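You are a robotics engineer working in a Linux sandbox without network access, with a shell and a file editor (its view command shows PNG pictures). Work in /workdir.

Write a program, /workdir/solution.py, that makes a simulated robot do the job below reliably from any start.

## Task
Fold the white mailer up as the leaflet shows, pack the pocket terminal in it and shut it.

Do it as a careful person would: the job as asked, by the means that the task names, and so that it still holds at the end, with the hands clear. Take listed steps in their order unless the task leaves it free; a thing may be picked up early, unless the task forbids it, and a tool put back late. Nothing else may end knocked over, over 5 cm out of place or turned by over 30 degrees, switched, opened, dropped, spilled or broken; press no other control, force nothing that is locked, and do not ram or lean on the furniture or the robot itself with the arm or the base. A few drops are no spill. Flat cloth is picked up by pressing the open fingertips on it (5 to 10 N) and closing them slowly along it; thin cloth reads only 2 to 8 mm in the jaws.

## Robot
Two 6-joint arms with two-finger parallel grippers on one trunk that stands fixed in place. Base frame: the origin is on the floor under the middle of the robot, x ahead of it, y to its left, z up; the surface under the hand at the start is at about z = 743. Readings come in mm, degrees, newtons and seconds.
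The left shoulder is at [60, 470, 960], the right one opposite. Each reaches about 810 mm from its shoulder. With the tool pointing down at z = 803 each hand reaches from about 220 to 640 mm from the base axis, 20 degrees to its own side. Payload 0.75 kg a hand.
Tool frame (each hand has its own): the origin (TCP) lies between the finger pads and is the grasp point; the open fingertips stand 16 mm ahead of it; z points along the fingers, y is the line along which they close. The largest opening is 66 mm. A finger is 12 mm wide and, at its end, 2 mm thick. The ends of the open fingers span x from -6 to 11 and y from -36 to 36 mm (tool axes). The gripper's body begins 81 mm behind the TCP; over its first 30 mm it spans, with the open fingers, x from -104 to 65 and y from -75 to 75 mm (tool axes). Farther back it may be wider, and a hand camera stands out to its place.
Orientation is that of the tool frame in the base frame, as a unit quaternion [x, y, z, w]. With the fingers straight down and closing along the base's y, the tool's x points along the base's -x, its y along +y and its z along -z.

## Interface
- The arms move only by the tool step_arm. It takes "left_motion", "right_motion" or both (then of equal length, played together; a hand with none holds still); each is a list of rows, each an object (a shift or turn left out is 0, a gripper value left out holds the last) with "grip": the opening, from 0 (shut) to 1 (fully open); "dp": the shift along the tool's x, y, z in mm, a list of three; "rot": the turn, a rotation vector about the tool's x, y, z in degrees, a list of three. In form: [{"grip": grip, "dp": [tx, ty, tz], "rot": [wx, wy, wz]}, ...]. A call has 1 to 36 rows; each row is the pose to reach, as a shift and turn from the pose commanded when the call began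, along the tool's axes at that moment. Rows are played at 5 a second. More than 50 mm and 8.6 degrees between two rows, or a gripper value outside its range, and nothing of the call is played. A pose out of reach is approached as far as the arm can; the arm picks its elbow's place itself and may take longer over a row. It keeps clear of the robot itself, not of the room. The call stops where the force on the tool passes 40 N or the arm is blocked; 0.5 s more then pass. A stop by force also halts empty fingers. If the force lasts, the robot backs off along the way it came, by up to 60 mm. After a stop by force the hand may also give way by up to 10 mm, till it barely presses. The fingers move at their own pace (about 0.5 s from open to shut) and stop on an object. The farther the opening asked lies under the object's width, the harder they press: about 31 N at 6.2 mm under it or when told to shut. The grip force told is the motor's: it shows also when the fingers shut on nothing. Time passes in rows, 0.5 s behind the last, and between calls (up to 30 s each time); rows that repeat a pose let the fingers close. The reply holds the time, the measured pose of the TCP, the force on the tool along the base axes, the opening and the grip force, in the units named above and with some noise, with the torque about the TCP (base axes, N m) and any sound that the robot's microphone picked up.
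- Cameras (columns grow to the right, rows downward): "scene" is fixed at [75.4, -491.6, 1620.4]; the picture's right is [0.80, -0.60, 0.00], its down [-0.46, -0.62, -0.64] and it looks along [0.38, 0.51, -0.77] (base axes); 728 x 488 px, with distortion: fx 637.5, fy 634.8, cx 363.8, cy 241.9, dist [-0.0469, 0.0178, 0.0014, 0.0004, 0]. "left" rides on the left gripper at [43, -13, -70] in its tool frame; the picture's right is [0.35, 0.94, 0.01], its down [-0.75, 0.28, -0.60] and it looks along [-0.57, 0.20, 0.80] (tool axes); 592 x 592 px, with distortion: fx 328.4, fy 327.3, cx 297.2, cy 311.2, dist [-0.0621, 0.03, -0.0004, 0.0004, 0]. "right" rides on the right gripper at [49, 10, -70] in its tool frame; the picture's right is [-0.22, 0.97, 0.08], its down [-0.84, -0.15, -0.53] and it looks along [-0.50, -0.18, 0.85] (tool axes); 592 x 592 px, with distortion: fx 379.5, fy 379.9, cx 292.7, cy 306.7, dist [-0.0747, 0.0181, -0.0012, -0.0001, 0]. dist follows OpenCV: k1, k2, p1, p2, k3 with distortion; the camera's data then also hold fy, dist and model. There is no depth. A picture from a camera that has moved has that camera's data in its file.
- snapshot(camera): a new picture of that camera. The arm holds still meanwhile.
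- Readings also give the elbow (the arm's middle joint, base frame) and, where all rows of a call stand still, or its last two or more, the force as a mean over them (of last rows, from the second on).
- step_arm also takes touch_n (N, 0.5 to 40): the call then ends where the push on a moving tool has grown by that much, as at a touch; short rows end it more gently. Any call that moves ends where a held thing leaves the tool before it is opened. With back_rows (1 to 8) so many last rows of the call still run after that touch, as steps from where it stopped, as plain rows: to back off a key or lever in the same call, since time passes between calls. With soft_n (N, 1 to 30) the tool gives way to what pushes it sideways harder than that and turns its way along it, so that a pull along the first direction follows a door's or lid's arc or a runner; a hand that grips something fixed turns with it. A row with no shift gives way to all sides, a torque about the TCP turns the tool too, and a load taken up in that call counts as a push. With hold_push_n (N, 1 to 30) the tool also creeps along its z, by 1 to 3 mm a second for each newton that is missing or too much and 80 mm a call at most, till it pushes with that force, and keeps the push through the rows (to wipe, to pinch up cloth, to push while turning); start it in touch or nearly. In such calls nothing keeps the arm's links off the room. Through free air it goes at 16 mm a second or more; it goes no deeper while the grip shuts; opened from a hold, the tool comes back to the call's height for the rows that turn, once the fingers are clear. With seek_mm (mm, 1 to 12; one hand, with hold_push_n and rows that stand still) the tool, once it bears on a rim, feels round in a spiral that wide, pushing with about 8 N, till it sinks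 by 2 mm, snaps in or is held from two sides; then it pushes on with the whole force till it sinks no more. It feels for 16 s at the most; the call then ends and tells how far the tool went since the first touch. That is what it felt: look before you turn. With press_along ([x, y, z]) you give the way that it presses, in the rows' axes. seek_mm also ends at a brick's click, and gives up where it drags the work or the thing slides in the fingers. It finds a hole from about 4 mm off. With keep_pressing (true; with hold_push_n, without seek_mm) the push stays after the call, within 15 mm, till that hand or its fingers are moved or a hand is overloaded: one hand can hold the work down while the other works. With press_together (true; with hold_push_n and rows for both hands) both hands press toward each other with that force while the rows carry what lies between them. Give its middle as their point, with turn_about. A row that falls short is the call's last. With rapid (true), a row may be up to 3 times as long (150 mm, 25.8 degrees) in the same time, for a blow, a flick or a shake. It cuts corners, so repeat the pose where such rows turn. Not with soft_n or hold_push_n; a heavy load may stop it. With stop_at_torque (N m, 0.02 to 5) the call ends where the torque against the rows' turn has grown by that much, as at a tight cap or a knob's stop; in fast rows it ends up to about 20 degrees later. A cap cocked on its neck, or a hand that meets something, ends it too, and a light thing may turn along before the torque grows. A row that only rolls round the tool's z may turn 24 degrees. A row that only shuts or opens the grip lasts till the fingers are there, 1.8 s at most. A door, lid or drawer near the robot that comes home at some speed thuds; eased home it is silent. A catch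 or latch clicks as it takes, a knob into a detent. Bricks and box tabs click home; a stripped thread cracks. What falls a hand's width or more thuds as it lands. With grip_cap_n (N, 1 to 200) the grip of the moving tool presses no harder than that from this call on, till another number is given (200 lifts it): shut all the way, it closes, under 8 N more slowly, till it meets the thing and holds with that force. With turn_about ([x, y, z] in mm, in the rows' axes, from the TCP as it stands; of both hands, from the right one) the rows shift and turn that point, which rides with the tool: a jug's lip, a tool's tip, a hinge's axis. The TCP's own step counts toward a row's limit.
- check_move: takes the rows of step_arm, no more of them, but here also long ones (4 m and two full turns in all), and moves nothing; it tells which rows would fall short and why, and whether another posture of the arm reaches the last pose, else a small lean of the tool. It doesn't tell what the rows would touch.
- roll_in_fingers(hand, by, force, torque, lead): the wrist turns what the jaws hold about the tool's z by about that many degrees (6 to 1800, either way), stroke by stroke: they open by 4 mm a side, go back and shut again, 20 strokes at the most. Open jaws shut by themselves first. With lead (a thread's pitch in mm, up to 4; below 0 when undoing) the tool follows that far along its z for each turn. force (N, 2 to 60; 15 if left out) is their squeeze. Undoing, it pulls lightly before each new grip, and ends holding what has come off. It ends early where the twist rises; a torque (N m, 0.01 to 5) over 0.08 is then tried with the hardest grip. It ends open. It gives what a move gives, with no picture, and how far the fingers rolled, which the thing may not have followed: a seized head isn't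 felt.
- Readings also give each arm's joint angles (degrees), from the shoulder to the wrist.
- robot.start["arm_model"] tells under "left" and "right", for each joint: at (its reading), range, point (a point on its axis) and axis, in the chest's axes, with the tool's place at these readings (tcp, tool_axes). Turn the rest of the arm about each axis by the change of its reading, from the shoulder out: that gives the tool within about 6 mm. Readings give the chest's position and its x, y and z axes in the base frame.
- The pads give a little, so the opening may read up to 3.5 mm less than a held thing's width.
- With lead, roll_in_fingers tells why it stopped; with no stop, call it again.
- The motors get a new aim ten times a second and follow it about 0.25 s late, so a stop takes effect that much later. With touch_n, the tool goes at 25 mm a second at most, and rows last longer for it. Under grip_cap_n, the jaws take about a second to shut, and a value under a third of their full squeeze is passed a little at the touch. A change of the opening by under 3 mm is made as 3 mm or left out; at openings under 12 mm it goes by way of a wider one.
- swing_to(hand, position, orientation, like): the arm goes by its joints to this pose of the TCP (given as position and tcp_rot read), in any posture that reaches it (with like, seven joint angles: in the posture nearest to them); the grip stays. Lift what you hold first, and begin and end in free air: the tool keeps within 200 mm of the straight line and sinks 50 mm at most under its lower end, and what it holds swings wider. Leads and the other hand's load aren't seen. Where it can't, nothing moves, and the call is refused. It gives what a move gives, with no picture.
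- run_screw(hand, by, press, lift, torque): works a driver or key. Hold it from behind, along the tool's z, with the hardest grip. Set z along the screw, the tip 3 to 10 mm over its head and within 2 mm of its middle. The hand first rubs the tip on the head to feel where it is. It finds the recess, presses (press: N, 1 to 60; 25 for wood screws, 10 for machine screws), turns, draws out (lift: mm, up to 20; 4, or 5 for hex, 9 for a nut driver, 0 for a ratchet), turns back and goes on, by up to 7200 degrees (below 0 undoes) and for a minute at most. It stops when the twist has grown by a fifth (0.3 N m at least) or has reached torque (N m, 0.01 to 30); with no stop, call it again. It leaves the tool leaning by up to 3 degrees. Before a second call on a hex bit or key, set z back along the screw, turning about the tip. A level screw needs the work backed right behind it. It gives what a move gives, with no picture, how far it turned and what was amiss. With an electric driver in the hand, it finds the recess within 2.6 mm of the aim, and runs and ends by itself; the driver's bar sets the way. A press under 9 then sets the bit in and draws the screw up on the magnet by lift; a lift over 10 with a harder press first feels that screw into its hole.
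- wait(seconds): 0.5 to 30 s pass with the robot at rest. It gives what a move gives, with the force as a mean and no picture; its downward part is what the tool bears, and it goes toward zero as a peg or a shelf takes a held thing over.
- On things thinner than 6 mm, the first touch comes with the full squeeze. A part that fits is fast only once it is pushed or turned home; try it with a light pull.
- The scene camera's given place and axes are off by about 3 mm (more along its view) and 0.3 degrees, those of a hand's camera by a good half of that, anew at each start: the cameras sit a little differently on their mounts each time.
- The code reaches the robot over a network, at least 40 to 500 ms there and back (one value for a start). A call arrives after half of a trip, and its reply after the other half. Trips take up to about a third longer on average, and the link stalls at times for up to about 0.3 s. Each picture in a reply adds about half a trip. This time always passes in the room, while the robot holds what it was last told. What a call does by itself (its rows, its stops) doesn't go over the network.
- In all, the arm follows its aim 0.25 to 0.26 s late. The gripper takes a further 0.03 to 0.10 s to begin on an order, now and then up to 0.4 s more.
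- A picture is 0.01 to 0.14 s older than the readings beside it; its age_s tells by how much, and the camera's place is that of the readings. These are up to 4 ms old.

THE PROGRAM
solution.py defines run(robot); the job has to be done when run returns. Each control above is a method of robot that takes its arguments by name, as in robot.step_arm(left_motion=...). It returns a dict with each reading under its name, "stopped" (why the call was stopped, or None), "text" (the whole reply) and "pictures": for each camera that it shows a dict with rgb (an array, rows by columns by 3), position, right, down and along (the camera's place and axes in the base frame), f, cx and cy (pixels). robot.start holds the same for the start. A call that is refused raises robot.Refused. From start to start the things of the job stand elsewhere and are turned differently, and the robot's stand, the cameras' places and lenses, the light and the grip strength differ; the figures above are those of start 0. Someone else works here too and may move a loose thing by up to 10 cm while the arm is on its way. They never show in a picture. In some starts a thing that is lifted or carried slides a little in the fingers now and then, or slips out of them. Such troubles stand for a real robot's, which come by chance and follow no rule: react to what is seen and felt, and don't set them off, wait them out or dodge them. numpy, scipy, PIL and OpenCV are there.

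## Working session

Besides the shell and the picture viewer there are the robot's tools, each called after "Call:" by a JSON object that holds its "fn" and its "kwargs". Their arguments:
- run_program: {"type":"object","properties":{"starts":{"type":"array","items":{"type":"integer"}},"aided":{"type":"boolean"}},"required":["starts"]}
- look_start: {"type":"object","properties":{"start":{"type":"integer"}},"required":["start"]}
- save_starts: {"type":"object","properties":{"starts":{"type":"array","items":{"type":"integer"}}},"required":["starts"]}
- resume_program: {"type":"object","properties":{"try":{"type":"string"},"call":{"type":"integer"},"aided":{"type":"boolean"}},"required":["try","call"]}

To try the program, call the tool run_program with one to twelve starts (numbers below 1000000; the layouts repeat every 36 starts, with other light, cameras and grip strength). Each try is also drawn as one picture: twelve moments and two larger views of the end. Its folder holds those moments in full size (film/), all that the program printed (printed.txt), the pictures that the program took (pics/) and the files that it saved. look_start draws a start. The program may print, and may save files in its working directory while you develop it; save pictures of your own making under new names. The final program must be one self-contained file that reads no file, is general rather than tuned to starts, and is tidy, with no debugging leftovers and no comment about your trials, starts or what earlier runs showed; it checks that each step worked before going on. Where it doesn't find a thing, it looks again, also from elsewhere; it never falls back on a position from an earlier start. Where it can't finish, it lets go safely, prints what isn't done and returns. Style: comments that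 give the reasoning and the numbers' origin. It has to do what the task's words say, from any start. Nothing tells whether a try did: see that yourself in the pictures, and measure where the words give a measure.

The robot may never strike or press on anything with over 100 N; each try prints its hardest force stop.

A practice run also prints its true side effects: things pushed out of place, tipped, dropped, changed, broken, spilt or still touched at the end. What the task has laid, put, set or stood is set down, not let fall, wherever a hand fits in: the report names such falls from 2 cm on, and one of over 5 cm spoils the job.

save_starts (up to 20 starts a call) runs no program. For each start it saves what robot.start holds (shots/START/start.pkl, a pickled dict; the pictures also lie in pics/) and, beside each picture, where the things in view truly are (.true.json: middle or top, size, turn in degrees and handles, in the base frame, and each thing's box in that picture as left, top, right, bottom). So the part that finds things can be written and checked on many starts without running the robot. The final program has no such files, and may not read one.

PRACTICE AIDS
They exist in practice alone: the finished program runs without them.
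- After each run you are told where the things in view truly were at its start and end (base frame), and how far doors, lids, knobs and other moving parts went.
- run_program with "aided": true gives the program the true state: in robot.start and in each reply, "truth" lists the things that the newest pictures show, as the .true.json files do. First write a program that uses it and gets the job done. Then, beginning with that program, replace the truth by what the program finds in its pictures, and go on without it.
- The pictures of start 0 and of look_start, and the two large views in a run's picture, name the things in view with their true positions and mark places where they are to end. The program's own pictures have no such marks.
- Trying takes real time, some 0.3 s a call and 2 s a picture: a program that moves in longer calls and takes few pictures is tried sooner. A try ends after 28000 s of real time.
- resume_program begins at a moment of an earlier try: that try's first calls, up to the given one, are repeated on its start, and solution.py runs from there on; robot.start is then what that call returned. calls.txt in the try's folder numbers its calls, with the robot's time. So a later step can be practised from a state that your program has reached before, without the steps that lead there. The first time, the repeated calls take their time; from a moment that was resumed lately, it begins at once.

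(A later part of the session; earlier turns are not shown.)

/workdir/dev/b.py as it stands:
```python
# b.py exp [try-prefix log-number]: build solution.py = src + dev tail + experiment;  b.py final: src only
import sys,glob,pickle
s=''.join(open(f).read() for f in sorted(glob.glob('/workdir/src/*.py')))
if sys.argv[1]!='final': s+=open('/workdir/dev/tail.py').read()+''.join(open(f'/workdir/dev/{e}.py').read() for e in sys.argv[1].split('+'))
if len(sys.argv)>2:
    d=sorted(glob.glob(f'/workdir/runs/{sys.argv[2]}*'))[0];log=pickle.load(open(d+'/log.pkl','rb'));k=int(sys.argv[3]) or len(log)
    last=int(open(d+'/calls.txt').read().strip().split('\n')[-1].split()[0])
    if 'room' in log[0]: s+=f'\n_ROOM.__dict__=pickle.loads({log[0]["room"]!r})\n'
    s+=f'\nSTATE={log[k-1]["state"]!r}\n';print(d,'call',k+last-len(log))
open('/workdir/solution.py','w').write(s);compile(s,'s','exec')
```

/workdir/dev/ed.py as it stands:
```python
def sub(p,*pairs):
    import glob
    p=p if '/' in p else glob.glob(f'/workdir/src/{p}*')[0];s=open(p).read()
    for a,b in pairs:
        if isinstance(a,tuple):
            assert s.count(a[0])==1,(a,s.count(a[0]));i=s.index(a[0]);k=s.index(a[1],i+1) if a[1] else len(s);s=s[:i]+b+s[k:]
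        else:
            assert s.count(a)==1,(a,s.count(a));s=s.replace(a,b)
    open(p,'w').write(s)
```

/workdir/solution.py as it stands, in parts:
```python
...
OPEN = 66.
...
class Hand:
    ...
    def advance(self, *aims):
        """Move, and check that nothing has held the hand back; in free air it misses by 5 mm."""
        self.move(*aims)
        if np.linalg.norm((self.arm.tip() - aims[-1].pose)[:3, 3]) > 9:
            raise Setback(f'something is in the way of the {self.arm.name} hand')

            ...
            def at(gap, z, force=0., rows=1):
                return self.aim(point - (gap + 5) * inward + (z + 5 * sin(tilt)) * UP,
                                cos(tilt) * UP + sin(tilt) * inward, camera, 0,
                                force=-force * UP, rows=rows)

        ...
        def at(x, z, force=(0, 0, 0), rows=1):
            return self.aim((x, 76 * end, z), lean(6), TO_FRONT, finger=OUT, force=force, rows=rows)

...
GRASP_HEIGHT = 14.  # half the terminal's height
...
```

Call:
{"fn": "run_program", "kwargs": {"starts": [346,310,339], "aided": true}}

```text
start 346: the program crashed; ended at 78 s after 59 calls; force stops 0; side effects: none; picture: runs/097_start346/film.png
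truly, at the start (base frame, mm): white mailer middle [392.0, 195.0, 734.0], turned -63.0 degrees; pocket terminal middle [523.0, -139.0, 746.0], turned 106.0 degrees; white mailer inside top [396.0, 197.0, 735.0], turned -63.0 degrees; white mailer left outer wall middle [336.0, 303.0, 734.0], turned to 0.0 degrees (shut 90.0, open 0.0); white mailer front wall middle [320.0, 157.0, 734.0], turned to 0.0 degrees (shut 90.0, open 0.0); white mailer left front ear middle [267.0, 263.0, 734.0], turned to -0.0 degrees (shut 90.0, open 0.0); white mailer left wall top middle [323.0, 329.0, 734.0], turned to 0.0 degrees (shut 90.0, open 0.0); white mailer right front ear middle [375.0, 53.0, 734.0], turned to -0.0 degrees (shut 90.0, open 0.0); white mailer back wall middle [465.0, 233.0, 734.0], turned to -0.0 degrees (shut 90.0, open 0.0); white mailer left back ear middle [410.0, 337.0, 734.0], turned to 0.0 degrees (shut 90.0, open 0.0); white mailer left inner wall middle [311.0, 353.0, 734.0], turned to 0.0 degrees (shut 90.0, open 0.0); white mailer right outer wall middle [448.0, 87.0, 734.0], turned to 0.0 degrees (shut 90.0, open 0.0); white mailer lid middle [537.0, 270.0, 734.0], turned to -0.0 degrees (shut 90.0, open 0.0); white mailer right wall top middle [461.0, 61.0, 734.0], turned to 0.0 degrees (shut 90.0, open 0.0); white mailer left lid wing middle [490.0, 366.0, 734.0], turned to 0.0 degrees (shut 90.0, open 0.0); white mailer right inner wall middle [474.0, 37.0, 734.0], turned to 0.0 degrees (shut 90.0, open 0.0)
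truly, at the end (base frame, mm): white mailer middle [392.0, 195.0, 734.0], turned -63.0 degrees; pocket terminal middle [523.0, -139.0, 746.0], turned 106.0 degrees; white mailer inside top [396.0, 197.0, 735.0], turned -63.0 degrees; white mailer right inner wall middle [474.0, 37.0, 734.0], turned to 0.0 degrees (shut 90.0, open 0.0); white mailer right wall top middle [461.0, 61.0, 734.0], turned to 0.0 degrees (shut 90.0, open 0.0); white mailer right outer wall middle [448.0, 87.0, 734.0], turned to 0.0 degrees (shut 90.0, open 0.0); white mailer right front ear middle [375.0, 53.0, 734.0], turned to -0.0 degrees (shut 90.0, open 0.0); round speaker middle [482.0, -382.0, 737.0], turned -78.0 degrees; flat battery middle [601.0, -374.0, 737.0], turned -62.0 degrees; white mailer right back ear middle [518.0, 127.0, 734.0], turned to 0.0 degrees (shut 90.0, open 0.0); white mailer left back ear middle [410.0, 337.0, 734.0], turned to 0.0 degrees (shut 90.0, open 0.0); stripe reader middle [372.0, -411.0, 737.0], turned -102.0 degrees; white mailer left lid wing middle [490.0, 366.0, 734.0], turned to 0.0 degrees (shut 90.0, open 0.0); white mailer right lid wing middle [588.0, 176.0, 734.0], turned to 0.0 degrees (shut 90.0, open 0.0); white mailer left inner wall middle [311.0, 353.0, 734.0], turned to 0.0 degrees (shut 90.0, open 0.0); white mailer left wall top middle [323.0, 329.0, 734.0], turned to 0.0 degrees (shut 90.0, open 0.0)
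truly, parts that move: white mailer left outer wall turns from 90 (shut) to 0 (open) degrees: 0 at the start, 0 to 0 on the way, 0 at the end; white mailer front wall turns from 90 (shut) to 0 (open) degrees: 0 at the start, 0 to 0 on the way, 0 at the end; white mailer left front ear turns from 90 (shut) to 0 (open) degrees: -0 at the start, -0 to -0 on the way, -0 at the end; white mailer left wall top turns from 90 (shut) to 0 (open) degrees: 0 at the start, 0 to 0 on the way, 0 at the end; white mailer right front ear turns from 90 (shut) to 0 (open) degrees: -0 at the start, -0 to -0 on the way, -0 at the end; white mailer back wall turns from 90 (shut) to 0 (open) degrees: -0 at the start, -0 to -0 on the way, -0 at the end; white mailer left back ear turns from 90 (shut) to 0 (open) degrees: 0 at the start, 0 to 0 on the way, 0 at the end; white mailer left inner wall turns from 90 (shut) to 0 (open) degrees: 0 at the start, 0 to 0 on the way, 0 at the end
(0, 0, 0) [5.9 6.5 4.9 5.5] [ 5.1 -1.8 -0.4  2.7]
Traceback (most recent call last):
  File "solution.py", line 2084, in run
    hand.move(hand.at_terminal(job.terminal, style, 14, OPEN, 3, back))
    ~~~~~~~~~^^^^^^^^^^^^^^^^^^^^^^^^^^^^^^^^^^^^^^^^^^^^^^^^^^^^^^^^^^
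  File "solution.py", line 1081, in move
    self.rig.move(self.arm, aims)
    ~~~~~~~~~~~~~^^^^^^^^^^^^^^^^
  File "solution.py", line 351, in move
    raise Setback(f'a place is out of the {arm.name} arm\'s reach')
<run_path>.Setback: a place is out of the right arm's reach

start 310: the program crashed; ended at 244 s after 141 calls; force stops 0; side effects: none; picture: runs/097_start310/film.png
truly, at the start (base frame, mm): white mailer middle [392.0, 195.0, 734.0], turned -63.0 degrees; pocket terminal middle [523.0, -139.0, 746.0], turned 106.0 degrees; white mailer inside top [396.0, 197.0, 735.0], turned -63.0 degrees; aerial frame middle [382.0, -514.0, 738.0], turned -51.0 degrees; lower shell middle [527.0, -629.0, 746.0], turned -69.0 degrees; white mailer left wall top middle [323.0, 328.0, 734.0], turned to 0.0 degrees (shut 90.0, open 0.0); white mailer left outer wall middle [336.0, 303.0, 734.0], turned to 0.0 degrees (shut 90.0, open 0.0); white mailer left inner wall middle [311.0, 353.0, 734.0], turned to 0.0 degrees (shut 90.0, open 0.0); white mailer left back ear middle [410.0, 336.0, 734.0], turned to 0.0 degrees (shut 90.0, open 0.0); tested board middle [563.0, -485.0, 752.0], turned -87.0 degrees; stripe reader middle [372.0, -411.0, 737.0], turned -102.0 degrees; white mailer left front ear middle [267.0, 263.0, 734.0], turned to -0.0 degrees (shut 90.0, open 0.0); board rest middle [563.0, -485.0, 739.0], turned -87.0 degrees; white mailer left lid wing middle [490.0, 365.0, 734.0], turned to 0.0 degrees (shut 90.0, open 0.0); white mailer back wall middle [465.0, 232.0, 734.0], turned to -0.0 degrees (shut 90.0, open 0.0); white mailer front wall middle [320.0, 157.0, 734.0], turned to 0.0 degrees (shut 90.0, open 0.0)
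truly, at the end (base frame, mm): white mailer middle [392.0, 195.0, 734.0], turned -63.0 degrees; pocket terminal middle [523.0, -139.0, 746.0], turned 106.0 degrees; white mailer inside top [396.0, 197.0, 735.0], turned -63.0 degrees; white mailer right inner wall middle [474.0, 36.0, 734.0], turned to 0.0 degrees (shut 90.0, open 0.0); white mailer right wall top middle [461.0, 61.0, 734.0], turned to 0.0 degrees (shut 90.0, open 0.0); round speaker middle [482.0, -382.0, 737.0], turned -78.0 degrees; white mailer right front ear middle [375.0, 53.0, 734.0], turned to -0.0 degrees (shut 90.0, open 0.0); white mailer right outer wall middle [448.0, 86.0, 734.0], turned to 0.0 degrees (shut 90.0, open 0.0); flat battery middle [600.0, -374.0, 737.0], turned -62.0 degrees; white mailer right back ear middle [518.0, 127.0, 734.0], turned to 0.0 degrees (shut 90.0, open 0.0); stripe reader middle [372.0, -411.0, 737.0], turned -102.0 degrees; white mailer left back ear middle [410.0, 336.0, 734.0], turned to 0.0 degrees (shut 90.0, open 0.0); white mailer left lid wing middle [490.0, 365.0, 734.0], turned to 0.0 degrees (shut 90.0, open 0.0); white mailer right lid wing middle [588.0, 176.0, 734.0], turned to 0.0 degrees (shut 90.0, open 0.0); tested board middle [563.0, -485.0, 752.0], turned -87.0 degrees; board rest middle [563.0, -485.0, 739.0], turned -87.0 degrees
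truly, parts that move: white mailer left wall top turns from 90 (shut) to 0 (open) degrees: 0 at the start, 0 to 0 on the way, 0 at the end; white mailer left outer wall turns from 90 (shut) to 0 (open) degrees: 0 at the start, 0 to 0 on the way, 0 at the end; white mailer left inner wall turns from 90 (shut) to 0 (open) degrees: 0 at the start, 0 to 0 on the way, 0 at the end; white mailer left back ear turns from 90 (shut) to 0 (open) degrees: 0 at the start, 0 to 0 on the way, 0 at the end; white mailer left front ear turns from 90 (shut) to 0 (open) degrees: -0 at the start, -0 to -0 on the way, -0 at the end; white mailer left lid wing turns from 90 (shut) to 0 (open) degrees: 0 at the start, 0 to 0 on the way, 0 at the end; white mailer back wall turns from 90 (shut) to 0 (open) degrees: -0 at the start, -0 to -0 on the way, -0 at the end; white mailer front wall turns from 90 (shut) to 0 (open) degrees: 0 at the start, 0 to 0 on the way, 0 at the end
(0, 0, 0) [2.2 3.5 3.2 3.7] [ 1.9 -0.1  1.   1. ]
(180, 0, 0) [ 2.2 -1.1 -1.8 -1.7] [ 2.   1.  -0.2 -0.4]
(0, -15, 0) [-1.4  0.5  1.   0.6] [-1.  -0.4  1.2  1.2]
(180, 15, 0) [ 3.   0.8 -0.6 -0.8] [ 3.8 -0.2 -0.1  0.5]
Traceback (most recent call last):
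  File "solution.py", line 2086, in run
    job.find_terminal([job.rig.picture(hand.arm)])
    ~~~~~~~~~~~~~~~~~^^^^^^^^^^^^^^^^^^^^^^^^^^^^^
  File "solution.py", line 1718, in find_terminal
    raise Setback('the terminal is not in sight')
<run_path>.Setback: the terminal is not in sight

start 339: the program ran to its end; ended at 265 s after 156 calls; force stops 0; side effects: none; picture: runs/097_start339/film.png
truly, at the start (base frame, mm): white mailer middle [394.0, 155.0, 739.0], turned -139.0 degrees; pocket terminal middle [522.0, -189.0, 752.0], turned 35.0 degrees; white mailer inside top [397.0, 152.0, 740.0], turned -139.0 degrees; white mailer left front ear middle [431.0, 293.0, 739.0], turned to -0.0 degrees (shut 90.0, open 0.0); white mailer front wall middle [341.0, 216.0, 739.0], turned to 0.0 degrees (shut 90.0, open 0.0); white mailer right lid wing middle [421.0, -40.0, 739.0], turned to 0.0 degrees (shut 90.0, open 0.0); white mailer right back ear middle [357.0, 17.0, 739.0], turned to 0.0 degrees (shut 90.0, open 0.0); white mailer left outer wall middle [486.0, 234.0, 739.0], turned to 0.0 degrees (shut 90.0, open 0.0); white mailer left wall top middle [508.0, 253.0, 739.0], turned to 0.0 degrees (shut 90.0, open 0.0); white mailer left inner wall middle [529.0, 271.0, 739.0], turned to 0.0 degrees (shut 90.0, open 0.0); white mailer right inner wall middle [259.0, 38.0, 739.0], turned to 0.0 degrees (shut 90.0, open 0.0); white mailer right wall top middle [280.0, 56.0, 739.0], turned to 0.0 degrees (shut 90.0, open 0.0); white mailer right outer wall middle [302.0, 75.0, 739.0], turned to 0.0 degrees (shut 90.0, open 0.0); white mailer left back ear middle [536.0, 171.0, 739.0], turned to 0.0 degrees (shut 90.0, open 0.0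); white mailer back wall middle [448.0, 92.0, 739.0], turned to -0.0 degrees (shut 90.0, open 0.0); white mailer lid middle [500.0, 31.0, 739.0], turned to -0.0 degrees (shut 90.0, open 0.0)
truly, at the end (base frame, mm): white mailer middle [394.0, 155.0, 739.0], turned -139.0 degrees; pocket terminal middle [522.0, -189.0, 752.0], turned 35.0 degrees; white mailer inside top [397.0, 152.0, 740.0], turned -139.0 degrees; white mailer right lid wing middle [421.0, -40.0, 739.0], turned to 0.0 degrees (shut 90.0, open 0.0); white mailer tuck flap middle [551.0, -28.0, 739.0], turned to -0.0 degrees (shut 90.0, open 0.0); white mailer lid middle [500.0, 31.0, 739.0], turned to -0.0 degrees (shut 90.0, open 0.0); white mailer right back ear middle [357.0, 17.0, 739.0], turned to 0.0 degrees (shut 90.0, open 0.0); white mailer back wall middle [448.0, 92.0, 739.0], turned to -0.0 degrees (shut 90.0, open 0.0); stripe reader middle [396.0, -404.0, 743.0], turned -95.0 degrees; white mailer left lid wing middle [583.0, 99.0, 739.0], turned to 0.0 degrees (shut 90.0, open 0.0); flat battery middle [583.0, -419.0, 744.0], turned -117.0 degrees; round speaker middle [453.0, -431.0, 743.0], turned -100.0 degrees; white mailer right outer wall middle [302.0, 75.0, 739.0], turned to 0.0 degrees (shut 90.0, open 0.0); white mailer right wall top middle [280.0, 56.0, 739.0], turned to 0.0 degrees (shut 90.0, open 0.0); white mailer right inner wall middle [259.0, 38.0, 739.0], turned to 0.0 degrees (shut 90.0, open 0.0); white mailer left front ear middle [431.0, 293.0, 739.0], turned to -0.0 degrees (shut 90.0, open 0.0)
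truly, parts that move: white mailer left front ear turns from 90 (shut) to 0 (open) degrees: -0 at the start, -0 to -0 on the way, -0 at the end; white mailer front wall turns from 90 (shut) to 0 (open) degrees: 0 at the start, 0 to 0 on the way, 0 at the end; white mailer right lid wing turns from 90 (shut) to 0 (open) degrees: 0 at the start, 0 to 0 on the way, 0 at the end; white mailer right back ear turns from 90 (shut) to 0 (open) degrees: 0 at the start, 0 to 0 on the way, 0 at the end; white mailer left outer wall turns from 90 (shut) to 0 (open) degrees: 0 at the start, 0 to 0 on the way, 0 at the end; white mailer left wall top turns from 90 (shut) to 0 (open) degrees: 0 at the start, 0 to 0 on the way, 0 at the end; white mailer left inner wall turns from 90 (shut) to 0 (open) degrees: 0 at the start, 0 to 0 on the way, 0 at the end; white mailer right inner wall turns from 90 (shut) to 0 (open) degrees: 0 at the start, 0 to 0 on the way, 0 at the end
(0, 0, 0) [1.3 2.1 0.7 0.9] [-0.9  1.1  3.1 -1.1]
(180, 0, 0) [ 1.7 -0.3 -0.  -0.7] [ 4.3  0.1 -1.9  0.6]
(0, 15, 0) [-1.6 -0.1 -1.2  0.9] [-4.4 -0.6 -0.4  1. ]
(0, -15, 0) [-0.1  0.6  1.2  2.6] [-2.6  1.1  0.7 -0.2]
(180, 15, 0) [ 4.4  0.8 -1.2 -0.6] [ 1.6 -1.1 -1.1  1.8]
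```

```bash
cd /workdir/dev && python - <<'E'
from ed import sub
sub('f',('''            hand.advance(at(aimed_at, GRASP_HEIGHT, OPEN, 3, back))
''','''            hand.advance(at(aimed_at, GRASP_HEIGHT, OPEN, 3, back))
            hand.arm.planned = hand.arm.q  # the next order then draws on joints that stuck short
'''))
E
python b.py final && cd .. && awk 'length>100' solution.py | wc -l && tail -12 solution.py && cp -r src bak/src098 && cp solution.py bak/solution098.py
```

```text
0
        self.attempt('packing the terminal', self.pack)
        self.close()


def run(robot):
    job = Job(robot)
    try:
        job.do()
        print('Done: the terminal is in the folded mailer, and its lid is shut.')
    except Unfinished as goal:
        job.withdraw()
        print(f'Not done: {goal}, and all that comes after it.')
```

Call:
{"fn": "run_program", "kwargs": {"starts": [343,346,347,348,349,350,351,352,353,354,355,356]}}

```text
start 343: the program ran to its end; ended at 985 s after 405 calls; force stops 0; side effects: none; picture: runs/098_start343/film.png
truly, at the start (base frame, mm): white mailer middle [296.0, 256.0, 731.0], turned -91.0 degrees; pocket terminal middle [368.0, -71.0, 744.0], turned 140.0 degrees; white mailer inside top [300.0, 256.0, 732.0], turned -91.0 degrees; white mailer right inner wall middle [293.0, 78.0, 731.0], turned to 0.0 degrees (shut 90.0, open 0.0); white mailer right wall top middle [293.0, 106.0, 731.0], turned to 0.0 degrees (shut 90.0, open 0.0); white mailer right outer wall middle [294.0, 134.0, 731.0], turned to 0.0 degrees (shut 90.0, open 0.0); white mailer right front ear middle [214.0, 140.0, 731.0], turned to -0.0 degrees (shut 90.0, open 0.0); white mailer right back ear middle [374.0, 137.0,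 731.0], turned to 0.0 degrees (shut 90.0, open 0.0); white mailer left inner wall middle [300.0, 434.0, 731.0], turned to 0.0 degrees (shut 90.0, open 0.0); white mailer left wall top middle [300.0, 407.0, 731.0], turned to 0.0 degrees (shut 90.0, open 0.0); white mailer left outer wall middle [299.0, 378.0, 731.0], turned to 0.0 degrees (shut 90.0, open 0.0); white mailer left back ear middle [379.0, 373.0, 731.0], turned to 0.0 degrees (shut 90.0, open 0.0); white mailer right lid wing middle [459.0, 146.0, 731.0], turned to 0.0 degrees (shut 90.0, open 0.0); white mailer left front ear middle [218.0, 376.0, 731.0], turned to -0.0 degrees (shut 90.0, open 0.0); white mailer front wall middle [215.0, 258.0, 731.0], turned to 0.0 degrees (shut 90.0, open 0.0); white mailer left lid wing middle [464.0, 360.0, 731.0], turned to 0.0 degrees (shut 90.0, open 0.0)
truly, at the end (base frame, mm): white mailer right wall top middle [349.0, -30.0, 783.0], turned to 88.8 degrees (shut 90.0, open 0.0); white mailer left wall top middle [340.0, 157.0, 783.0], turned to 89.0 degrees (shut 90.0, open 0.0); white mailer right lid wing middle [347.0, -25.0, 762.0], turned to 88.0 degrees (shut 90.0, open 0.0); white mailer right outer wall middle [349.0, -32.0, 758.0], turned to 89.5 degrees (shut 90.0, open 0.0); white mailer left lid wing middle [339.0, 151.0, 762.0], turned to 88.9 degrees (shut 90.0, open 0.0); white mailer right inner wall middle [349.0, -28.0, 758.0], turned to 91.3 degrees (shut 90.0, open 0.0); white mailer left outer wall middle [340.0, 159.0, 758.0], turned to 89.5 degrees (shut 90.0, open 0.0); white mailer left inner wall middle [340.0, 155.0, 758.0], turned to 91.1 degrees (shut 90.0, open 0.0); white mailer lid middle [345.0, 64.0, 781.0], turned to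 91.0 degrees (shut 90.0, open 0.0); white mailer back wall middle [400.0, 66.0, 757.0], turned to 91.1 degrees (shut 90.0, open 0.0); white mailer front wall middle [288.0, 61.0, 757.0], turned to 89.3 degrees (shut 90.0, open 0.0); white mailer tuck flap middle [290.0, 61.0, 756.0], turned to 88.5 degrees (shut 90.0, open 0.0); round speaker middle [330.0, -359.0, 735.0], turned -139.0 degrees; flat battery middle [454.0, -380.0, 736.0], turned -127.0 degrees; mailer leaflet middle [697.0, 255.0, 863.0], turned -88.0 degrees; stripe reader middle [317.0, -408.0, 735.0], turned -122.0 degrees
truly, parts that move: white mailer right inner wall turns from 90 (shut) to 0 (open) degrees: 0 at the start, 0 to 106 on the way, 91.3 at the end; white mailer right wall top turns from 90 (shut) to 0 (open) degrees: 0 at the start, -0.6 to 102.8 on the way, 88.8 at the end; white mailer right outer wall turns from 90 (shut) to 0 (open) degrees: 0 at the start, 0 to 90.5 on the way, 89.5 at the end; white mailer right front ear turns from 90 (shut) to 0 (open) degrees: -0 at the start, -51.6 to 169.9 on the way, 89.5 at the end; white mailer right back ear turns from 90 (shut) to 0 (open) degrees: 0 at the start, -10.5 to 163.4 on the way, 89.5 at the end; white mailer left inner wall turns from 90 (shut) to 0 (open) degrees: 0 at the start, 0 to 102 on the way, 91.1 at the end; white mailer left wall top turns from 90 (shut) to 0 (open) degrees: 0 at the start, -0.4 to 100.8 on the way, 89 at the end; white mailer left outer wall turns from 90 (shut) to 0 (open) degrees: 0 at the start, -0.1 to 90.5 on the way, 89.5 at the end
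Done: the terminal is in the folded mailer, and its lid is shut.

start 346: the program ran to its end; ended at 824 s after 403 calls; force stops 0; side effects: none; picture: runs/098_start346/film.png
truly, at the start (base frame, mm): white mailer middle [392.0, 195.0, 734.0], turned -63.0 degrees; pocket terminal middle [523.0, -139.0, 746.0], turned 106.0 degrees; white mailer inside top [396.0, 197.0, 735.0], turned -63.0 degrees; white mailer left outer wall middle [336.0, 303.0, 734.0], turned to 0.0 degrees (shut 90.0, open 0.0); white mailer front wall middle [320.0, 157.0, 734.0], turned to 0.0 degrees (shut 90.0, open 0.0); white mailer left front ear middle [267.0, 263.0, 734.0], turned to -0.0 degrees (shut 90.0, open 0.0); white mailer left wall top middle [323.0, 329.0, 734.0], turned to 0.0 degrees (shut 90.0, open 0.0); white mailer right front ear middle [375.0, 53.0, 734.0], turned to -0.0 degrees (shut 90.0, open 0.0); white mailer back wall middle [465.0, 233.0, 734.0], turned to -0.0 degrees (shut 90.0, open 0.0); white mailer left back ear middle [410.0, 337.0, 734.0], turned to 0.0 degrees (shut 90.0, open 0.0); white mailer left inner wall middle [311.0, 353.0, 734.0], turned to 0.0 degrees (shut 90.0, open 0.0); white mailer right outer wall middle [448.0, 87.0, 734.0], turned to 0.0 degrees (shut 90.0, open 0.0); white mailer lid middle [537.0, 270.0, 734.0], turned to -0.0 degrees (shut 90.0, open 0.0); white mailer right wall top middle [461.0, 61.0, 734.0], turned to 0.0 degrees (shut 90.0, open 0.0); white mailer left lid wing middle [490.0, 366.0, 734.0], turned to 0.0 degrees (shut 90.0, open 0.0); white mailer right inner wall middle [474.0, 37.0, 734.0], turned to 0.0 degrees (shut 90.0, open 0.0)
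truly, at the end (base frame, mm): white mailer right wall top middle [358.0, -36.0, 786.0], turned to 88.4 degrees (shut 90.0, open 0.0); white mailer left wall top middle [356.0, 152.0, 786.0], turned to 89.4 degrees (shut 90.0, open 0.0); white mailer right lid wing middle [356.0, -30.0, 764.0], turned to 88.0 degrees (shut 90.0, open 0.0); white mailer right outer wall middle [358.0, -38.0, 760.0], turned to 89.5 degrees (shut 90.0, open 0.0); white mailer right inner wall middle [358.0, -33.0, 760.0], turned to 91.6 degrees (shut 90.0, open 0.0); white mailer left lid wing middle [355.0, 146.0, 764.0], turned to 88.0 degrees (shut 90.0, open 0.0); white mailer left outer wall middle [356.0, 154.0, 760.0], turned to 89.5 degrees (shut 90.0, open 0.0); white mailer left inner wall middle [356.0, 149.0, 760.0], turned to 90.8 degrees (shut 90.0, open 0.0); white mailer lid middle [357.0, 58.0, 784.0], turned to 91.1 degrees (shut 90.0, open 0.0); white mailer back wall middle [412.0, 58.0, 760.0], turned to 91.1 degrees (shut 90.0, open 0.0); white mailer tuck flap middle [302.0, 57.0, 758.0], turned to 88.4 degrees (shut 90.0, open 0.0); white mailer front wall middle [300.0, 57.0, 759.0], turned to 89.3 degrees (shut 90.0, open 0.0); round speaker middle [482.0, -382.0, 737.0], turned -78.0 degrees; stripe reader middle [372.0, -411.0, 737.0], turned -102.0 degrees; flat battery middle [601.0, -374.0, 737.0], turned -62.0 degrees; mailer leaflet middle [793.0, 156.0, 865.0], turned -85.0 degrees
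truly, parts that move: white mailer left outer wall turns from 90 (shut) to 0 (open) degrees: 0 at the start, -0.1 to 90.5 on the way, 89.5 at the end; white mailer front wall turns from 90 (shut) to 0 (open) degrees: 0 at the start, 0 to 156.3 on the way, 89.3 at the end; white mailer left front ear turns from 90 (shut) to 0 (open) degrees: -0 at the start, -54 to 172 on the way, 89.5 at the end; white mailer left wall top turns from 90 (shut) to 0 (open) degrees: 0 at the start, -0.2 to 101 on the way, 89.4 at the end; white mailer right front ear turns from 90 (shut) to 0 (open) degrees: -0 at the start, -54 to 172 on the way, 89.5 at the end; white mailer back wall turns from 90 (shut) to 0 (open) degrees: -0 at the start, -0 to 145.2 on the way, 91.1 at the end; white mailer left back ear turns from 90 (shut) to 0 (open) degrees: 0 at the start, -11.5 to 160.6 on the way, 89.5 at the end; white mailer left inner wall turns from 90 (shut) to 0 (open) degrees: 0 at the start, 0 to 103.8 on the way, 90.8 at the end
Done: the terminal is in the folded mailer, and its lid is shut.

start 347: the program ran to its end; ended at 889 s after 388 calls; force stops 0; side effects: none; picture: runs/098_start347/film.png
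truly, at the start (base frame, mm): white mailer middle [339.0, 168.0, 739.0], turned -97.0 degrees; pocket terminal middle [457.0, -158.0, 752.0], turned 91.0 degrees; white mailer inside top [343.0, 167.0, 740.0], turned -97.0 degrees; white mailer right inner wall middle [316.0, -9.0, 739.0], turned to 0.0 degrees (shut 90.0, open 0.0); white mailer right wall top middle [319.0, 19.0, 739.0], turned to 0.0 degrees (shut 90.0, open 0.0); white mailer right outer wall middle [323.0, 47.0, 739.0], turned to 0.0 degrees (shut 90.0, open 0.0); white mailer right back ear middle [403.0, 41.0, 739.0], turned to 0.0 degrees (shut 90.0, open 0.0); white mailer left inner wall middle [362.0, 344.0, 739.0], turned to 0.0 degrees (shut 90.0, open 0.0); white mailer left back ear middle [434.0, 274.0, 739.0], turned to 0.0 degrees (shut 90.0, open 0.0); white mailer left wall top middle [358.0, 317.0, 739.0], turned to 0.0 degrees (shut 90.0, open 0.0); white mailer right front ear middle [244.0, 61.0, 739.0], turned to -0.0 degrees (shut 90.0, open 0.0); white mailer left outer wall middle [354.0, 289.0, 739.0], turned to 0.0 degrees (shut 90.0, open 0.0); white mailer right lid wing middle [489.0, 41.0, 739.0], turned to 0.0 degrees (shut 90.0, open 0.0); white mailer left lid wing middle [516.0, 252.0, 739.0], turned to 0.0 degrees (shut 90.0, open 0.0); white mailer left front ear middle [274.0, 295.0, 739.0], turned to -0.0 degrees (shut 90.0, open 0.0); white mailer back wall middle [420.0, 157.0, 739.0], turned to -0.0 degrees (shut 90.0, open 0.0)
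truly, at the end (base frame, mm): white mailer right wall top middle [362.0, -38.0, 791.0], turned to 87.9 degrees (shut 90.0, open 0.0); white mailer left wall top middle [356.0, 150.0, 791.0], turned to 88.0 degrees (shut 90.0, open 0.0); white mailer right lid wing middle [361.0, -32.0, 770.0], turned to 88.8 degrees (shut 90.0, open 0.0); white mailer left lid wing middle [355.0, 144.0, 770.0], turned to 87.9 degrees (shut 90.0, open 0.0); white mailer right outer wall middle [362.0, -40.0, 765.0], turned to 89.5 degrees (shut 90.0, open 0.0); white mailer left outer wall middle [355.0, 152.0, 765.0], turned to 89.5 degrees (shut 90.0, open 0.0); white mailer right inner wall middle [362.0, -35.0, 766.0], turned to 91.3 degrees (shut 90.0, open 0.0); white mailer left inner wall middle [356.0, 147.0, 766.0], turned to 92.1 degrees (shut 90.0, open 0.0); white mailer lid middle [359.0, 56.0, 789.0], turned to 91.5 degrees (shut 90.0, open 0.0); white mailer back wall middle [414.0, 58.0, 765.0], turned to 90.7 degrees (shut 90.0, open 0.0); white mailer tuck flap middle [305.0, 54.0, 764.0], turned to 88.0 degrees (shut 90.0, open 0.0); white mailer front wall middle [302.0, 54.0, 765.0], turned to 89.3 degrees (shut 90.0, open 0.0); mailer leaflet middle [701.0, 111.0, 871.0], turned -101.0 degrees; round speaker middle [238.0, -422.0, 743.0], turned -72.0 degrees; flat battery middle [350.0, -452.0, 744.0], turned -119.0 degrees; carton of seal labels middle [620.0, -435.0, 854.0], turned -58.0 degrees
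truly, parts that move: white mailer right inner wall turns from 90 (shut) to 0 (open) degrees: 0 at the start, 0 to 104.5 on the way, 91.3 at the end; white mailer right wall top turns from 90 (shut) to 0 (open) degrees: 0 at the start, -0.5 to 102.7 on the way, 87.9 at the end; white mailer right outer wall turns from 90 (shut) to 0 (open) degrees: 0 at the start, 0 to 90.5 on the way, 89.5 at the end; white mailer right back ear turns from 90 (shut) to 0 (open) degrees: 0 at the start, -12.6 to 165 on the way, 89.5 at the end; white mailer left inner wall turns from 90 (shut) to 0 (open) degrees: 0 at the start, 0 to 101.9 on the way, 92.1 at the end; white mailer left back ear turns from 90 (shut) to 0 (open) degrees: 0 at the start, -14.4 to 163.3 on the way, 89.5 at the end; white mailer left wall top turns from 90 (shut) to 0 (open) degrees: 0 at the start, -0.3 to 101.7 on the way, 88 at the end; white mailer right front ear turns from 90 (shut) to 0 (open) degrees: -0 at the start, -45.7 to 172 on the way, 89.5 at the end
Done: the terminal is in the folded mailer, and its lid is shut.

start 348: the program ran to its end; ended at 911 s after 421 calls; force stops 0; side effects: none; picture: runs/098_start348/film.png
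truly, at the start (base frame, mm): white mailer middle [320.0, 55.0, 746.0], turned -129.0 degrees; pocket terminal middle [376.0, -177.0, 760.0], turned -89.0 degrees; white mailer inside top [323.0, 53.0, 747.0], turned -129.0 degrees; white mailer right back ear middle [308.0, -87.0, 746.0], turned to -0.0 degrees (shut 90.0, open 0.0); white mailer right lid wing middle [381.0, -132.0, 746.0], turned to -0.1 degrees (shut 90.0, open 0.0); white mailer right outer wall middle [243.0, -40.0, 746.0], turned to -0.0 degrees (shut 90.0, open 0.0); white mailer right wall top middle [225.0, -62.0, 746.0], turned to -0.0 degrees (shut 90.0, open 0.0); white mailer right inner wall middle [207.0, -83.0, 746.0], turned to -0.0 degrees (shut 90.0, open 0.0); white mailer back wall middle [383.0, 3.0, 746.0], turned to -0.0 degrees (shut 90.0, open 0.0); white mailer lid middle [446.0, -47.0, 746.0], turned to -0.0 degrees (shut 90.0, open 0.0); white mailer left front ear middle [331.0, 197.0, 746.0], turned to -0.0 degrees (shut 90.0, open 0.0); white mailer left outer wall middle [396.0, 150.0, 746.0], turned to -0.0 degrees (shut 90.0, open 0.0); white mailer front wall middle [256.0, 107.0, 746.0], turned to 0.0 degrees (shut 90.0, open 0.0); white mailer left wall top middle [414.0, 172.0, 746.0], turned to -0.0 degrees (shut 90.0, open 0.0); white mailer left inner wall middle [432.0, 194.0, 746.0], turned to -0.0 degrees (shut 90.0, open 0.0); white mailer tuck flap middle [507.0, -96.0, 746.0], turned to 0.0 degrees (shut 90.0, open 0.0)
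truly, at the end (base frame, mm): white mailer right wall top middle [362.0, -40.0, 798.0], turned to 91.4 degrees (shut 90.0, open 0.0); white mailer left wall top middle [353.0, 147.0, 798.0], turned to 89.2 degrees (shut 90.0, open 0.0); white mailer right lid wing middle [360.0, -35.0, 777.0], turned to 88.0 degrees (shut 90.0, open 0.0); white mailer right outer wall middle [362.0, -43.0, 772.0], turned to 89.5 degrees (shut 90.0, open 0.0); white mailer left lid wing middle [352.0, 141.0, 777.0], turned to 87.8 degrees (shut 90.0, open 0.0); white mailer left outer wall middle [353.0, 149.0, 772.0], turned to 89.5 degrees (shut 90.0, open 0.0); white mailer right inner wall middle [362.0, -38.0, 772.0], turned to 88.5 degrees (shut 90.0, open 0.0); white mailer left inner wall middle [353.0, 144.0, 773.0], turned to 90.9 degrees (shut 90.0, open 0.0); white mailer lid middle [357.0, 53.0, 796.0], turned to 90.8 degrees (shut 90.0, open 0.0); white mailer back wall middle [413.0, 56.0, 772.0], turned to 91.4 degrees (shut 90.0, open 0.0); white mailer front wall middle [301.0, 51.0, 772.0], turned to 89.0 degrees (shut 90.0, open 0.0); white mailer tuck flap middle [303.0, 51.0, 771.0], turned to 88.8 degrees (shut 90.0, open 0.0); mailer leaflet middle [675.0, 52.0, 878.0], turned -90.0 degrees; flat battery middle [405.0, -427.0, 750.0], turned -127.0 degrees; stripe reader middle [246.0, -449.0, 750.0], turned -112.0 degrees; round speaker middle [376.0, -480.0, 749.0], turned -58.0 degrees
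truly, parts that move: white mailer right back ear turns from 90 (shut) to 0 (open) degrees: -0 at the start, -11.1 to 165.7 on the way, 89.5 at the end; white mailer right lid wing turns from 90 (shut) to 0 (open) degrees: -0.1 at the start, -0.1 to 119.6 on the way, 88 at the end; white mailer right outer wall turns from 90 (shut) to 0 (open) degrees: -0 at the start, -0 to 90.5 on the way, 89.5 at the end; white mailer right wall top turns from 90 (shut) to 0 (open) degrees: -0 at the start, -0.5 to 101.6 on the way, 91.4 at the end; white mailer right inner wall turns from 90 (shut) to 0 (open) degrees: -0 at the start, -0 to 110.9 on the way, 88.5 at the end; white mailer back wall turns from 90 (shut) to 0 (open) degrees: -0 at the start, -0 to 145.8 on the way, 91.4 at the end; white mailer lid turns from 90 (shut) to 0 (open) degrees: -0 at the start, -26.2 to 90.8 on the way, 90.8 at the end; white mailer left front ear turns from 90 (shut) to 0 (open) degrees: -0 at the start, -50.8 to 171 on the way, 89.5 at the end
bringing the blank between the hands: the right arm has no posture for the push
Done: the terminal is in the folded mailer, and its lid is shut.

start 349: the program ran to its end; ended at 906 s after 409 calls; force stops 0; side effects: none; picture: runs/098_start349/film.png
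truly, at the start (base frame, mm): white mailer middle [350.0, 199.0, 737.0], turned -73.0 degrees; pocket terminal middle [411.0, -252.0, 749.0], turned -44.0 degrees; white mailer inside top [354.0, 200.0, 738.0], turned -73.0 degrees; white mailer left back ear middle [392.0, 336.0, 737.0], turned to 0.0 degrees (shut 90.0, open 0.0); white mailer back wall middle [429.0, 224.0, 737.0], turned to -0.0 degrees (shut 90.0, open 0.0); white mailer left lid wing middle [476.0, 350.0, 737.0], turned to 0.0 degrees (shut 90.0, open 0.0); white mailer left outer wall middle [314.0, 316.0, 737.0], turned to 0.0 degrees (shut 90.0, open 0.0); white mailer lid middle [506.0, 248.0, 737.0], turned to -0.0 degrees (shut 90.0, open 0.0); white mailer left wall top middle [306.0, 343.0, 737.0], turned to 0.0 degrees (shut 90.0, open 0.0); white mailer left inner wall middle [298.0, 369.0, 737.0], turned to 0.0 degrees (shut 90.0, open 0.0); white mailer left front ear middle [239.0, 288.0, 737.0], turned to -0.0 degrees (shut 90.0, open 0.0); white mailer tuck flap middle [580.0, 271.0, 737.0], turned to -0.0 degrees (shut 90.0, open 0.0); white mailer front wall middle [272.0, 175.0, 737.0], turned to 0.0 degrees (shut 90.0, open 0.0); white mailer right back ear middle [462.0, 111.0, 737.0], turned to 0.0 degrees (shut 90.0, open 0.0); white mailer right lid wing middle [540.0, 146.0, 737.0], turned to 0.0 degrees (shut 90.0, open 0.0); white mailer right outer wall middle [387.0, 83.0, 737.0], turned to 0.0 degrees (shut 90.0, open 0.0)
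truly, at the end (base frame, mm): white mailer right wall top middle [364.0, -40.0, 789.0], turned to 89.2 degrees (shut 90.0, open 0.0); white mailer left wall top middle [352.0, 147.0, 789.0], turned to 88.9 degrees (shut 90.0, open 0.0); white mailer right lid wing middle [362.0, -34.0, 767.0], turned to 88.0 degrees (shut 90.0, open 0.0); white mailer right outer wall middle [364.0, -42.0, 763.0], turned to 89.5 degrees (shut 90.0, open 0.0); white mailer right inner wall middle [364.0, -37.0, 763.0], turned to 91.0 degrees (shut 90.0, open 0.0); white mailer left lid wing middle [350.0, 142.0, 767.0], turned to 87.8 degrees (shut 90.0, open 0.0); white mailer left outer wall middle [351.0, 150.0, 763.0], turned to 89.5 degrees (shut 90.0, open 0.0); white mailer left inner wall middle [352.0, 145.0, 763.0], turned to 91.3 degrees (shut 90.0, open 0.0); white mailer lid middle [358.0, 54.0, 787.0], turned to 90.9 degrees (shut 90.0, open 0.0); white mailer back wall middle [413.0, 57.0, 763.0], turned to 91.3 degrees (shut 90.0, open 0.0); white mailer front wall middle [302.0, 50.0, 762.0], turned to 89.1 degrees (shut 90.0, open 0.0); white mailer tuck flap middle [304.0, 50.0, 761.0], turned to 88.7 degrees (shut 90.0, open 0.0); stripe reader middle [408.0, -414.0, 740.0], turned -92.0 degrees; flat battery middle [526.0, -399.0, 740.0], turned -65.0 degrees; mailer leaflet middle [760.0, 99.0, 868.0], turned -88.0 degrees; round speaker middle [480.0, -466.0, 740.0], turned -105.0 degrees
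truly, parts that move: white mailer left back ear turns from 90 (shut) to 0 (open) degrees: 0 at the start, -12.1 to 163.1 on the way, 89.5 at the end; white mailer back wall turns from 90 (shut) to 0 (open) degrees: -0 at the start, -0 to 145.4 on the way, 91.3 at the end; white mailer left lid wing turns from 90 (shut) to 0 (open) degrees: 0 at the start, -1.3 to 116.8 on the way, 87.8 at the end; white mailer left outer wall turns from 90 (shut) to 0 (open) degrees: 0 at the start, -0.2 to 90.5 on the way, 89.5 at the end; white mailer lid turns from 90 (shut) to 0 (open) degrees: -0 at the start, -25.5 to 90.9 on the way, 90.9 at the end; white mailer left wall top turns from 90 (shut) to 0 (open) degrees: 0 at the start, -0.3 to 101.2 on the way, 88.9 at the end; white mailer left inner wall turns from 90 (shut) to 0 (open) degrees: 0 at the start, 0 to 103.4 on the way, 91.3 at the end; white mailer left front ear turns from 90 (shut) to 0 (open) degrees: -0 at the start, -66.8 to 166.4 on the way, 89.5 at the end
Done: the terminal is in the folded mailer, and its lid is shut.

start 350: the program ran to its end; ended at 885 s after 432 calls; force stops 1, the hardest at 50 N; side effects: none; picture: runs/098_start350/film.png
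truly, at the start (base frame, mm): white mailer middle [319.0, 159.0, 745.0], turned -116.0 degrees; pocket terminal middle [472.0, -108.0, 757.0], turned -26.0 degrees; white mailer inside top [322.0, 157.0, 746.0], turned -116.0 degrees; white mailer left inner wall middle [396.0, 319.0, 745.0], turned to 0.0 degrees (shut 90.0, open 0.0); white mailer left wall top middle [384.0, 294.0, 745.0], turned to 0.0 degrees (shut 90.0, open 0.0); white mailer left outer wall middle [372.0, 269.0, 745.0], turned to 0.0 degrees (shut 90.0, open 0.0); white mailer left front ear middle [298.0, 300.0, 745.0], turned to -0.0 degrees (shut 90.0, open 0.0); white mailer right inner wall middle [241.0, -2.0, 745.0], turned to 0.0 degrees (shut 90.0, open 0.0); white mailer right wall top middle [253.0, 24.0, 745.0], turned to 0.0 degrees (shut 90.0, open 0.0); white mailer left back ear middle [442.0, 230.0, 745.0], turned to 0.0 degrees (shut 90.0, open 0.0); white mailer right back ear middle [340.0, 18.0, 745.0], turned to 0.0 degrees (shut 90.0, open 0.0); white mailer right outer wall middle [266.0, 49.0, 745.0], turned to 0.0 degrees (shut 90.0, open 0.0); white mailer right lid wing middle [421.0, -9.0, 745.0], turned to 0.0 degrees (shut 90.0, open 0.0); white mailer right front ear middle [195.0, 88.0, 745.0], turned to -0.0 degrees (shut 90.0, open 0.0); white mailer left lid wing middle [514.0, 183.0, 745.0], turned to 0.0 degrees (shut 90.0, open 0.0); white mailer front wall middle [245.0, 194.0, 745.0], turned to 0.0 degrees (shut 90.0, open 0.0)
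truly, at the end (base frame, mm): white mailer left wall top middle [348.0, 151.0, 797.0], turned to 88.5 degrees (shut 90.0, open 0.0); white mailer right wall top middle [351.0, -37.0, 797.0], turned to 89.5 degrees (shut 90.0, open 0.0); white mailer left lid wing middle [347.0, 145.0, 775.0], turned to 87.8 degrees (shut 90.0, open 0.0); white mailer right lid wing middle [350.0, -31.0, 775.0], turned to 88.0 degrees (shut 90.0, open 0.0); white mailer left outer wall middle [348.0, 153.0, 771.0], turned to 89.5 degrees (shut 90.0, open 0.0); white mailer right outer wall middle [351.0, -39.0, 771.0], turned to 89.5 degrees (shut 90.0, open 0.0); white mailer left inner wall middle [348.0, 148.0, 772.0], turned to 91.7 degrees (shut 90.0, open 0.0); white mailer right inner wall middle [351.0, -34.0, 771.0], turned to 90.7 degrees (shut 90.0, open 0.0); white mailer lid middle [350.0, 57.0, 795.0], turned to 91.5 degrees (shut 90.0, open 0.0); white mailer back wall middle [405.0, 58.0, 771.0], turned to 90.7 degrees (shut 90.0, open 0.0); white mailer front wall middle [293.0, 56.0, 771.0], turned to 89.4 degrees (shut 90.0, open 0.0); white mailer tuck flap middle [295.0, 56.0, 770.0], turned to 88.0 degrees (shut 90.0, open 0.0); mailer leaflet middle [734.0, 133.0, 877.0], turned -88.0 degrees; stripe reader middle [334.0, -453.0, 749.0], turned -111.0 degrees; flat battery middle [486.0, -440.0, 749.0], turned -60.0 degrees
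truly, parts that move: white mailer left inner wall turns from 90 (shut) to 0 (open) degrees: 0 at the start, 0 to 102 on the way, 91.7 at the end; white mailer left wall top turns from 90 (shut) to 0 (open) degrees: 0 at the start, -0.4 to 100.8 on the way, 88.5 at the end; white mailer left outer wall turns from 90 (shut) to 0 (open) degrees: 0 at the start, -0.1 to 90.5 on the way, 89.5 at the end; white mailer left front ear turns from 90 (shut) to 0 (open) degrees: -0 at the start, -48 to 169.8 on the way, 89.5 at the end; white mailer right inner wall turns from 90 (shut) to 0 (open) degrees: 0 at the start, 0 to 107.9 on the way, 90.7 at the end; white mailer right wall top turns from 90 (shut) to 0 (open) degrees: 0 at the start, -0.6 to 101.7 on the way, 89.5 at the end; white mailer left back ear turns from 90 (shut) to 0 (open) degrees: 0 at the start, -12.9 to 160.9 on the way, 89.5 at the end; white mailer right back ear turns from 90 (shut) to 0 (open) degrees: 0 at the start, -10.9 to 162.5 on the way, 89.5 at the end
bringing the blank between the hands: the left arm has no posture for the push
bringing the blank between the hands: stopped in row 17 (left hand): the force on the tool passed its limit at 50 N (the readings are from after the stop); the commanded pose is now the measured one
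bringing the blank between the hands: the left arm has no posture for the push
Done: the terminal is in the folded mailer, and its lid is shut.

start 351: the program ran to its end; ended at 872 s after 399 calls; force stops 0; side effects: none; picture: runs/098_start351/film.png
truly, at the start (base frame, mm): white mailer middle [313.0, 202.0, 741.0], turned -77.0 degrees; pocket terminal middle [513.0, 25.0, 754.0], turned -119.0 degrees; white mailer inside top [317.0, 203.0, 742.0], turned -77.0 degrees; lower shell middle [379.0, -615.0, 753.0], turned -109.0 degrees; aerial frame middle [290.0, -490.0, 745.0], turned -74.0 degrees; tested board middle [502.0, -445.0, 760.0], turned -34.0 degrees; board rest middle [502.0, -445.0, 747.0], turned -34.0 degrees; round speaker middle [397.0, -409.0, 744.0], turned -109.0 degrees; white mailer left back ear middle [365.0, 335.0, 741.0], turned to 0.0 degrees (shut 90.0, open 0.0); white mailer left lid wing middle [449.0, 343.0, 741.0], turned to 0.0 degrees (shut 90.0, open 0.0); white mailer left inner wall middle [273.0, 375.0, 741.0], turned to 0.0 degrees (shut 90.0, open 0.0); white mailer left wall top middle [279.0, 348.0, 741.0], turned to 0.0 degrees (shut 90.0, open 0.0); white mailer left outer wall middle [285.0, 321.0, 741.0], turned to 0.0 degrees (shut 90.0, open 0.0); flat battery middle [445.0, -355.0, 745.0], turned -75.0 degrees; white mailer lid middle [472.0, 239.0, 741.0], turned to -0.0 degrees (shut 90.0, open 0.0); white mailer back wall middle [393.0, 221.0, 741.0], turned to -0.0 degrees (shut 90.0, open 0.0)
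truly, at the end (base frame, mm): white mailer right wall top middle [365.0, -42.0, 793.0], turned to 88.7 degrees (shut 90.0, open 0.0); white mailer left wall top middle [350.0, 145.0, 793.0], turned to 88.9 degrees (shut 90.0, open 0.0); white mailer right lid wing middle [363.0, -37.0, 772.0], turned to 88.2 degrees (shut 90.0, open 0.0); white mailer right outer wall middle [365.0, -44.0, 767.0], turned to 89.5 degrees (shut 90.0, open 0.0); white mailer right inner wall middle [365.0, -40.0, 768.0], turned to 91.0 degrees (shut 90.0, open 0.0); white mailer left lid wing middle [349.0, 139.0, 772.0], turned to 87.9 degrees (shut 90.0, open 0.0); white mailer left outer wall middle [350.0, 147.0, 767.0], turned to 89.5 degrees (shut 90.0, open 0.0); white mailer left inner wall middle [351.0, 142.0, 768.0], turned to 91.2 degrees (shut 90.0, open 0.0); white mailer lid middle [358.0, 51.0, 791.0], turned to 90.8 degrees (shut 90.0, open 0.0); white mailer back wall middle [413.0, 56.0, 767.0], turned to 91.4 degrees (shut 90.0, open 0.0); white mailer front wall middle [302.0, 47.0, 767.0], turned to 89.1 degrees (shut 90.0, open 0.0); white mailer tuck flap middle [304.0, 47.0, 766.0], turned to 88.7 degrees (shut 90.0, open 0.0); flat battery middle [445.0, -355.0, 745.0], turned -75.0 degrees; stripe reader middle [300.0, -372.0, 745.0], turned -84.0 degrees; mailer leaflet middle [677.0, 352.0, 873.0], turned -75.0 degrees; round speaker middle [397.0, -409.0, 744.0], turned -109.0 degrees
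truly, parts that move: white mailer left back ear turns from 90 (shut) to 0 (open) degrees: 0 at the start, -12.7 to 160.9 on the way, 89.5 at the end; white mailer left lid wing turns from 90 (shut) to 0 (open) degrees: 0 at the start, -1.5 to 116.6 on the way, 87.9 at the end; white mailer left inner wall turns from 90 (shut) to 0 (open) degrees: 0 at the start, 0 to 103.4 on the way, 91.2 at the end; white mailer left wall top turns from 90 (shut) to 0 (open) degrees: 0 at the start, -0.3 to 100.9 on the way, 88.9 at the end; white mailer left outer wall turns from 90 (shut) to 0 (open) degrees: 0 at the start, 0 to 90.5 on the way, 89.5 at the end; white mailer lid turns from 90 (shut) to 0 (open) degrees: -0 at the start, -27.7 to 90.8 on the way, 90.8 at the end; white mailer back wall turns from 90 (shut) to 0 (open) degrees: -0 at the start, -0 to 145.6 on the way, 91.4 at the end; white mailer left front ear turns from 90 (shut) to 0 (open) degrees: -0 at the start, -35.7 to 168.2 on the way, 89.5 at the end
putting the terminal aside: the terminal is not in sight
Done: the terminal is in the folded mailer, and its lid is shut.

start 352: the program ran to its end; ended at 920 s after 409 calls; force stops 0; side effects: none; picture: runs/098_start352/film.png
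truly, at the start (base frame, mm): white mailer middle [301.0, 129.0, 739.0], turned -91.0 degrees; pocket terminal middle [369.0, -178.0, 751.0], turned 101.0 degrees; white mailer inside top [305.0, 129.0, 740.0], turned -91.0 degrees; white mailer left back ear middle [383.0, 245.0, 739.0], turned to 0.0 degrees (shut 90.0, open 0.0); white mailer right inner wall middle [297.0, -49.0, 739.0], turned to 0.0 degrees (shut 90.0, open 0.0); white mailer right wall top middle [298.0, -22.0, 739.0], turned to 0.0 degrees (shut 90.0, open 0.0); white mailer left lid wing middle [468.0, 232.0, 739.0], turned to 0.0 degrees (shut 90.0, open 0.0); white mailer right back ear middle [379.0, 9.0, 739.0], turned to 0.0 degrees (shut 90.0, open 0.0); white mailer right outer wall middle [298.0, 7.0, 739.0], turned to 0.0 degrees (shut 90.0, open 0.0); white mailer left outer wall middle [303.0, 251.0, 739.0], turned to 0.0 degrees (shut 90.0, open 0.0); white mailer left wall top middle [304.0, 279.0, 739.0], turned to 0.0 degrees (shut 90.0, open 0.0); white mailer left inner wall middle [304.0, 307.0, 739.0], turned to 0.0 degrees (shut 90.0, open 0.0); white mailer back wall middle [383.0, 127.0, 739.0], turned to -0.0 degrees (shut 90.0, open 0.0); white mailer lid middle [463.0, 125.0, 739.0], turned to -0.0 degrees (shut 90.0, open 0.0); white mailer right lid wing middle [463.0, 19.0, 739.0], turned to 0.0 degrees (shut 90.0, open 0.0); white mailer right front ear middle [218.0, 13.0, 739.0], turned to -0.0 degrees (shut 90.0, open 0.0)
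truly, at the end (base frame, mm): white mailer right wall top middle [358.0, -34.0, 791.0], turned to 89.0 degrees (shut 90.0, open 0.0); white mailer left wall top middle [348.0, 153.0, 791.0], turned to 90.0 degrees (shut 90.0, open 0.0); white mailer right lid wing middle [356.0, -28.0, 769.0], turned to 88.4 degrees (shut 90.0, open 0.0); white mailer right outer wall middle [358.0, -36.0, 765.0], turned to 89.5 degrees (shut 90.0, open 0.0); white mailer left lid wing middle [347.0, 148.0, 769.0], turned to 87.9 degrees (shut 90.0, open 0.0); white mailer right inner wall middle [358.0, -31.0, 765.0], turned to 90.5 degrees (shut 90.0, open 0.0); white mailer left outer wall middle [348.0, 156.0, 765.0], turned to 89.5 degrees (shut 90.0, open 0.0); white mailer left inner wall middle [348.0, 151.0, 765.0], turned to 90.2 degrees (shut 90.0, open 0.0); white mailer lid middle [353.0, 60.0, 789.0], turned to 90.9 degrees (shut 90.0, open 0.0); white mailer back wall middle [409.0, 63.0, 765.0], turned to 91.3 degrees (shut 90.0, open 0.0); white mailer front wall middle [297.0, 57.0, 765.0], turned to 89.1 degrees (shut 90.0, open 0.0); white mailer tuck flap middle [299.0, 57.0, 764.0], turned to 88.7 degrees (shut 90.0, open 0.0); mailer leaflet middle [724.0, 88.0, 871.0], turned -85.0 degrees; round speaker middle [471.0, -449.0, 742.0], turned -129.0 degrees
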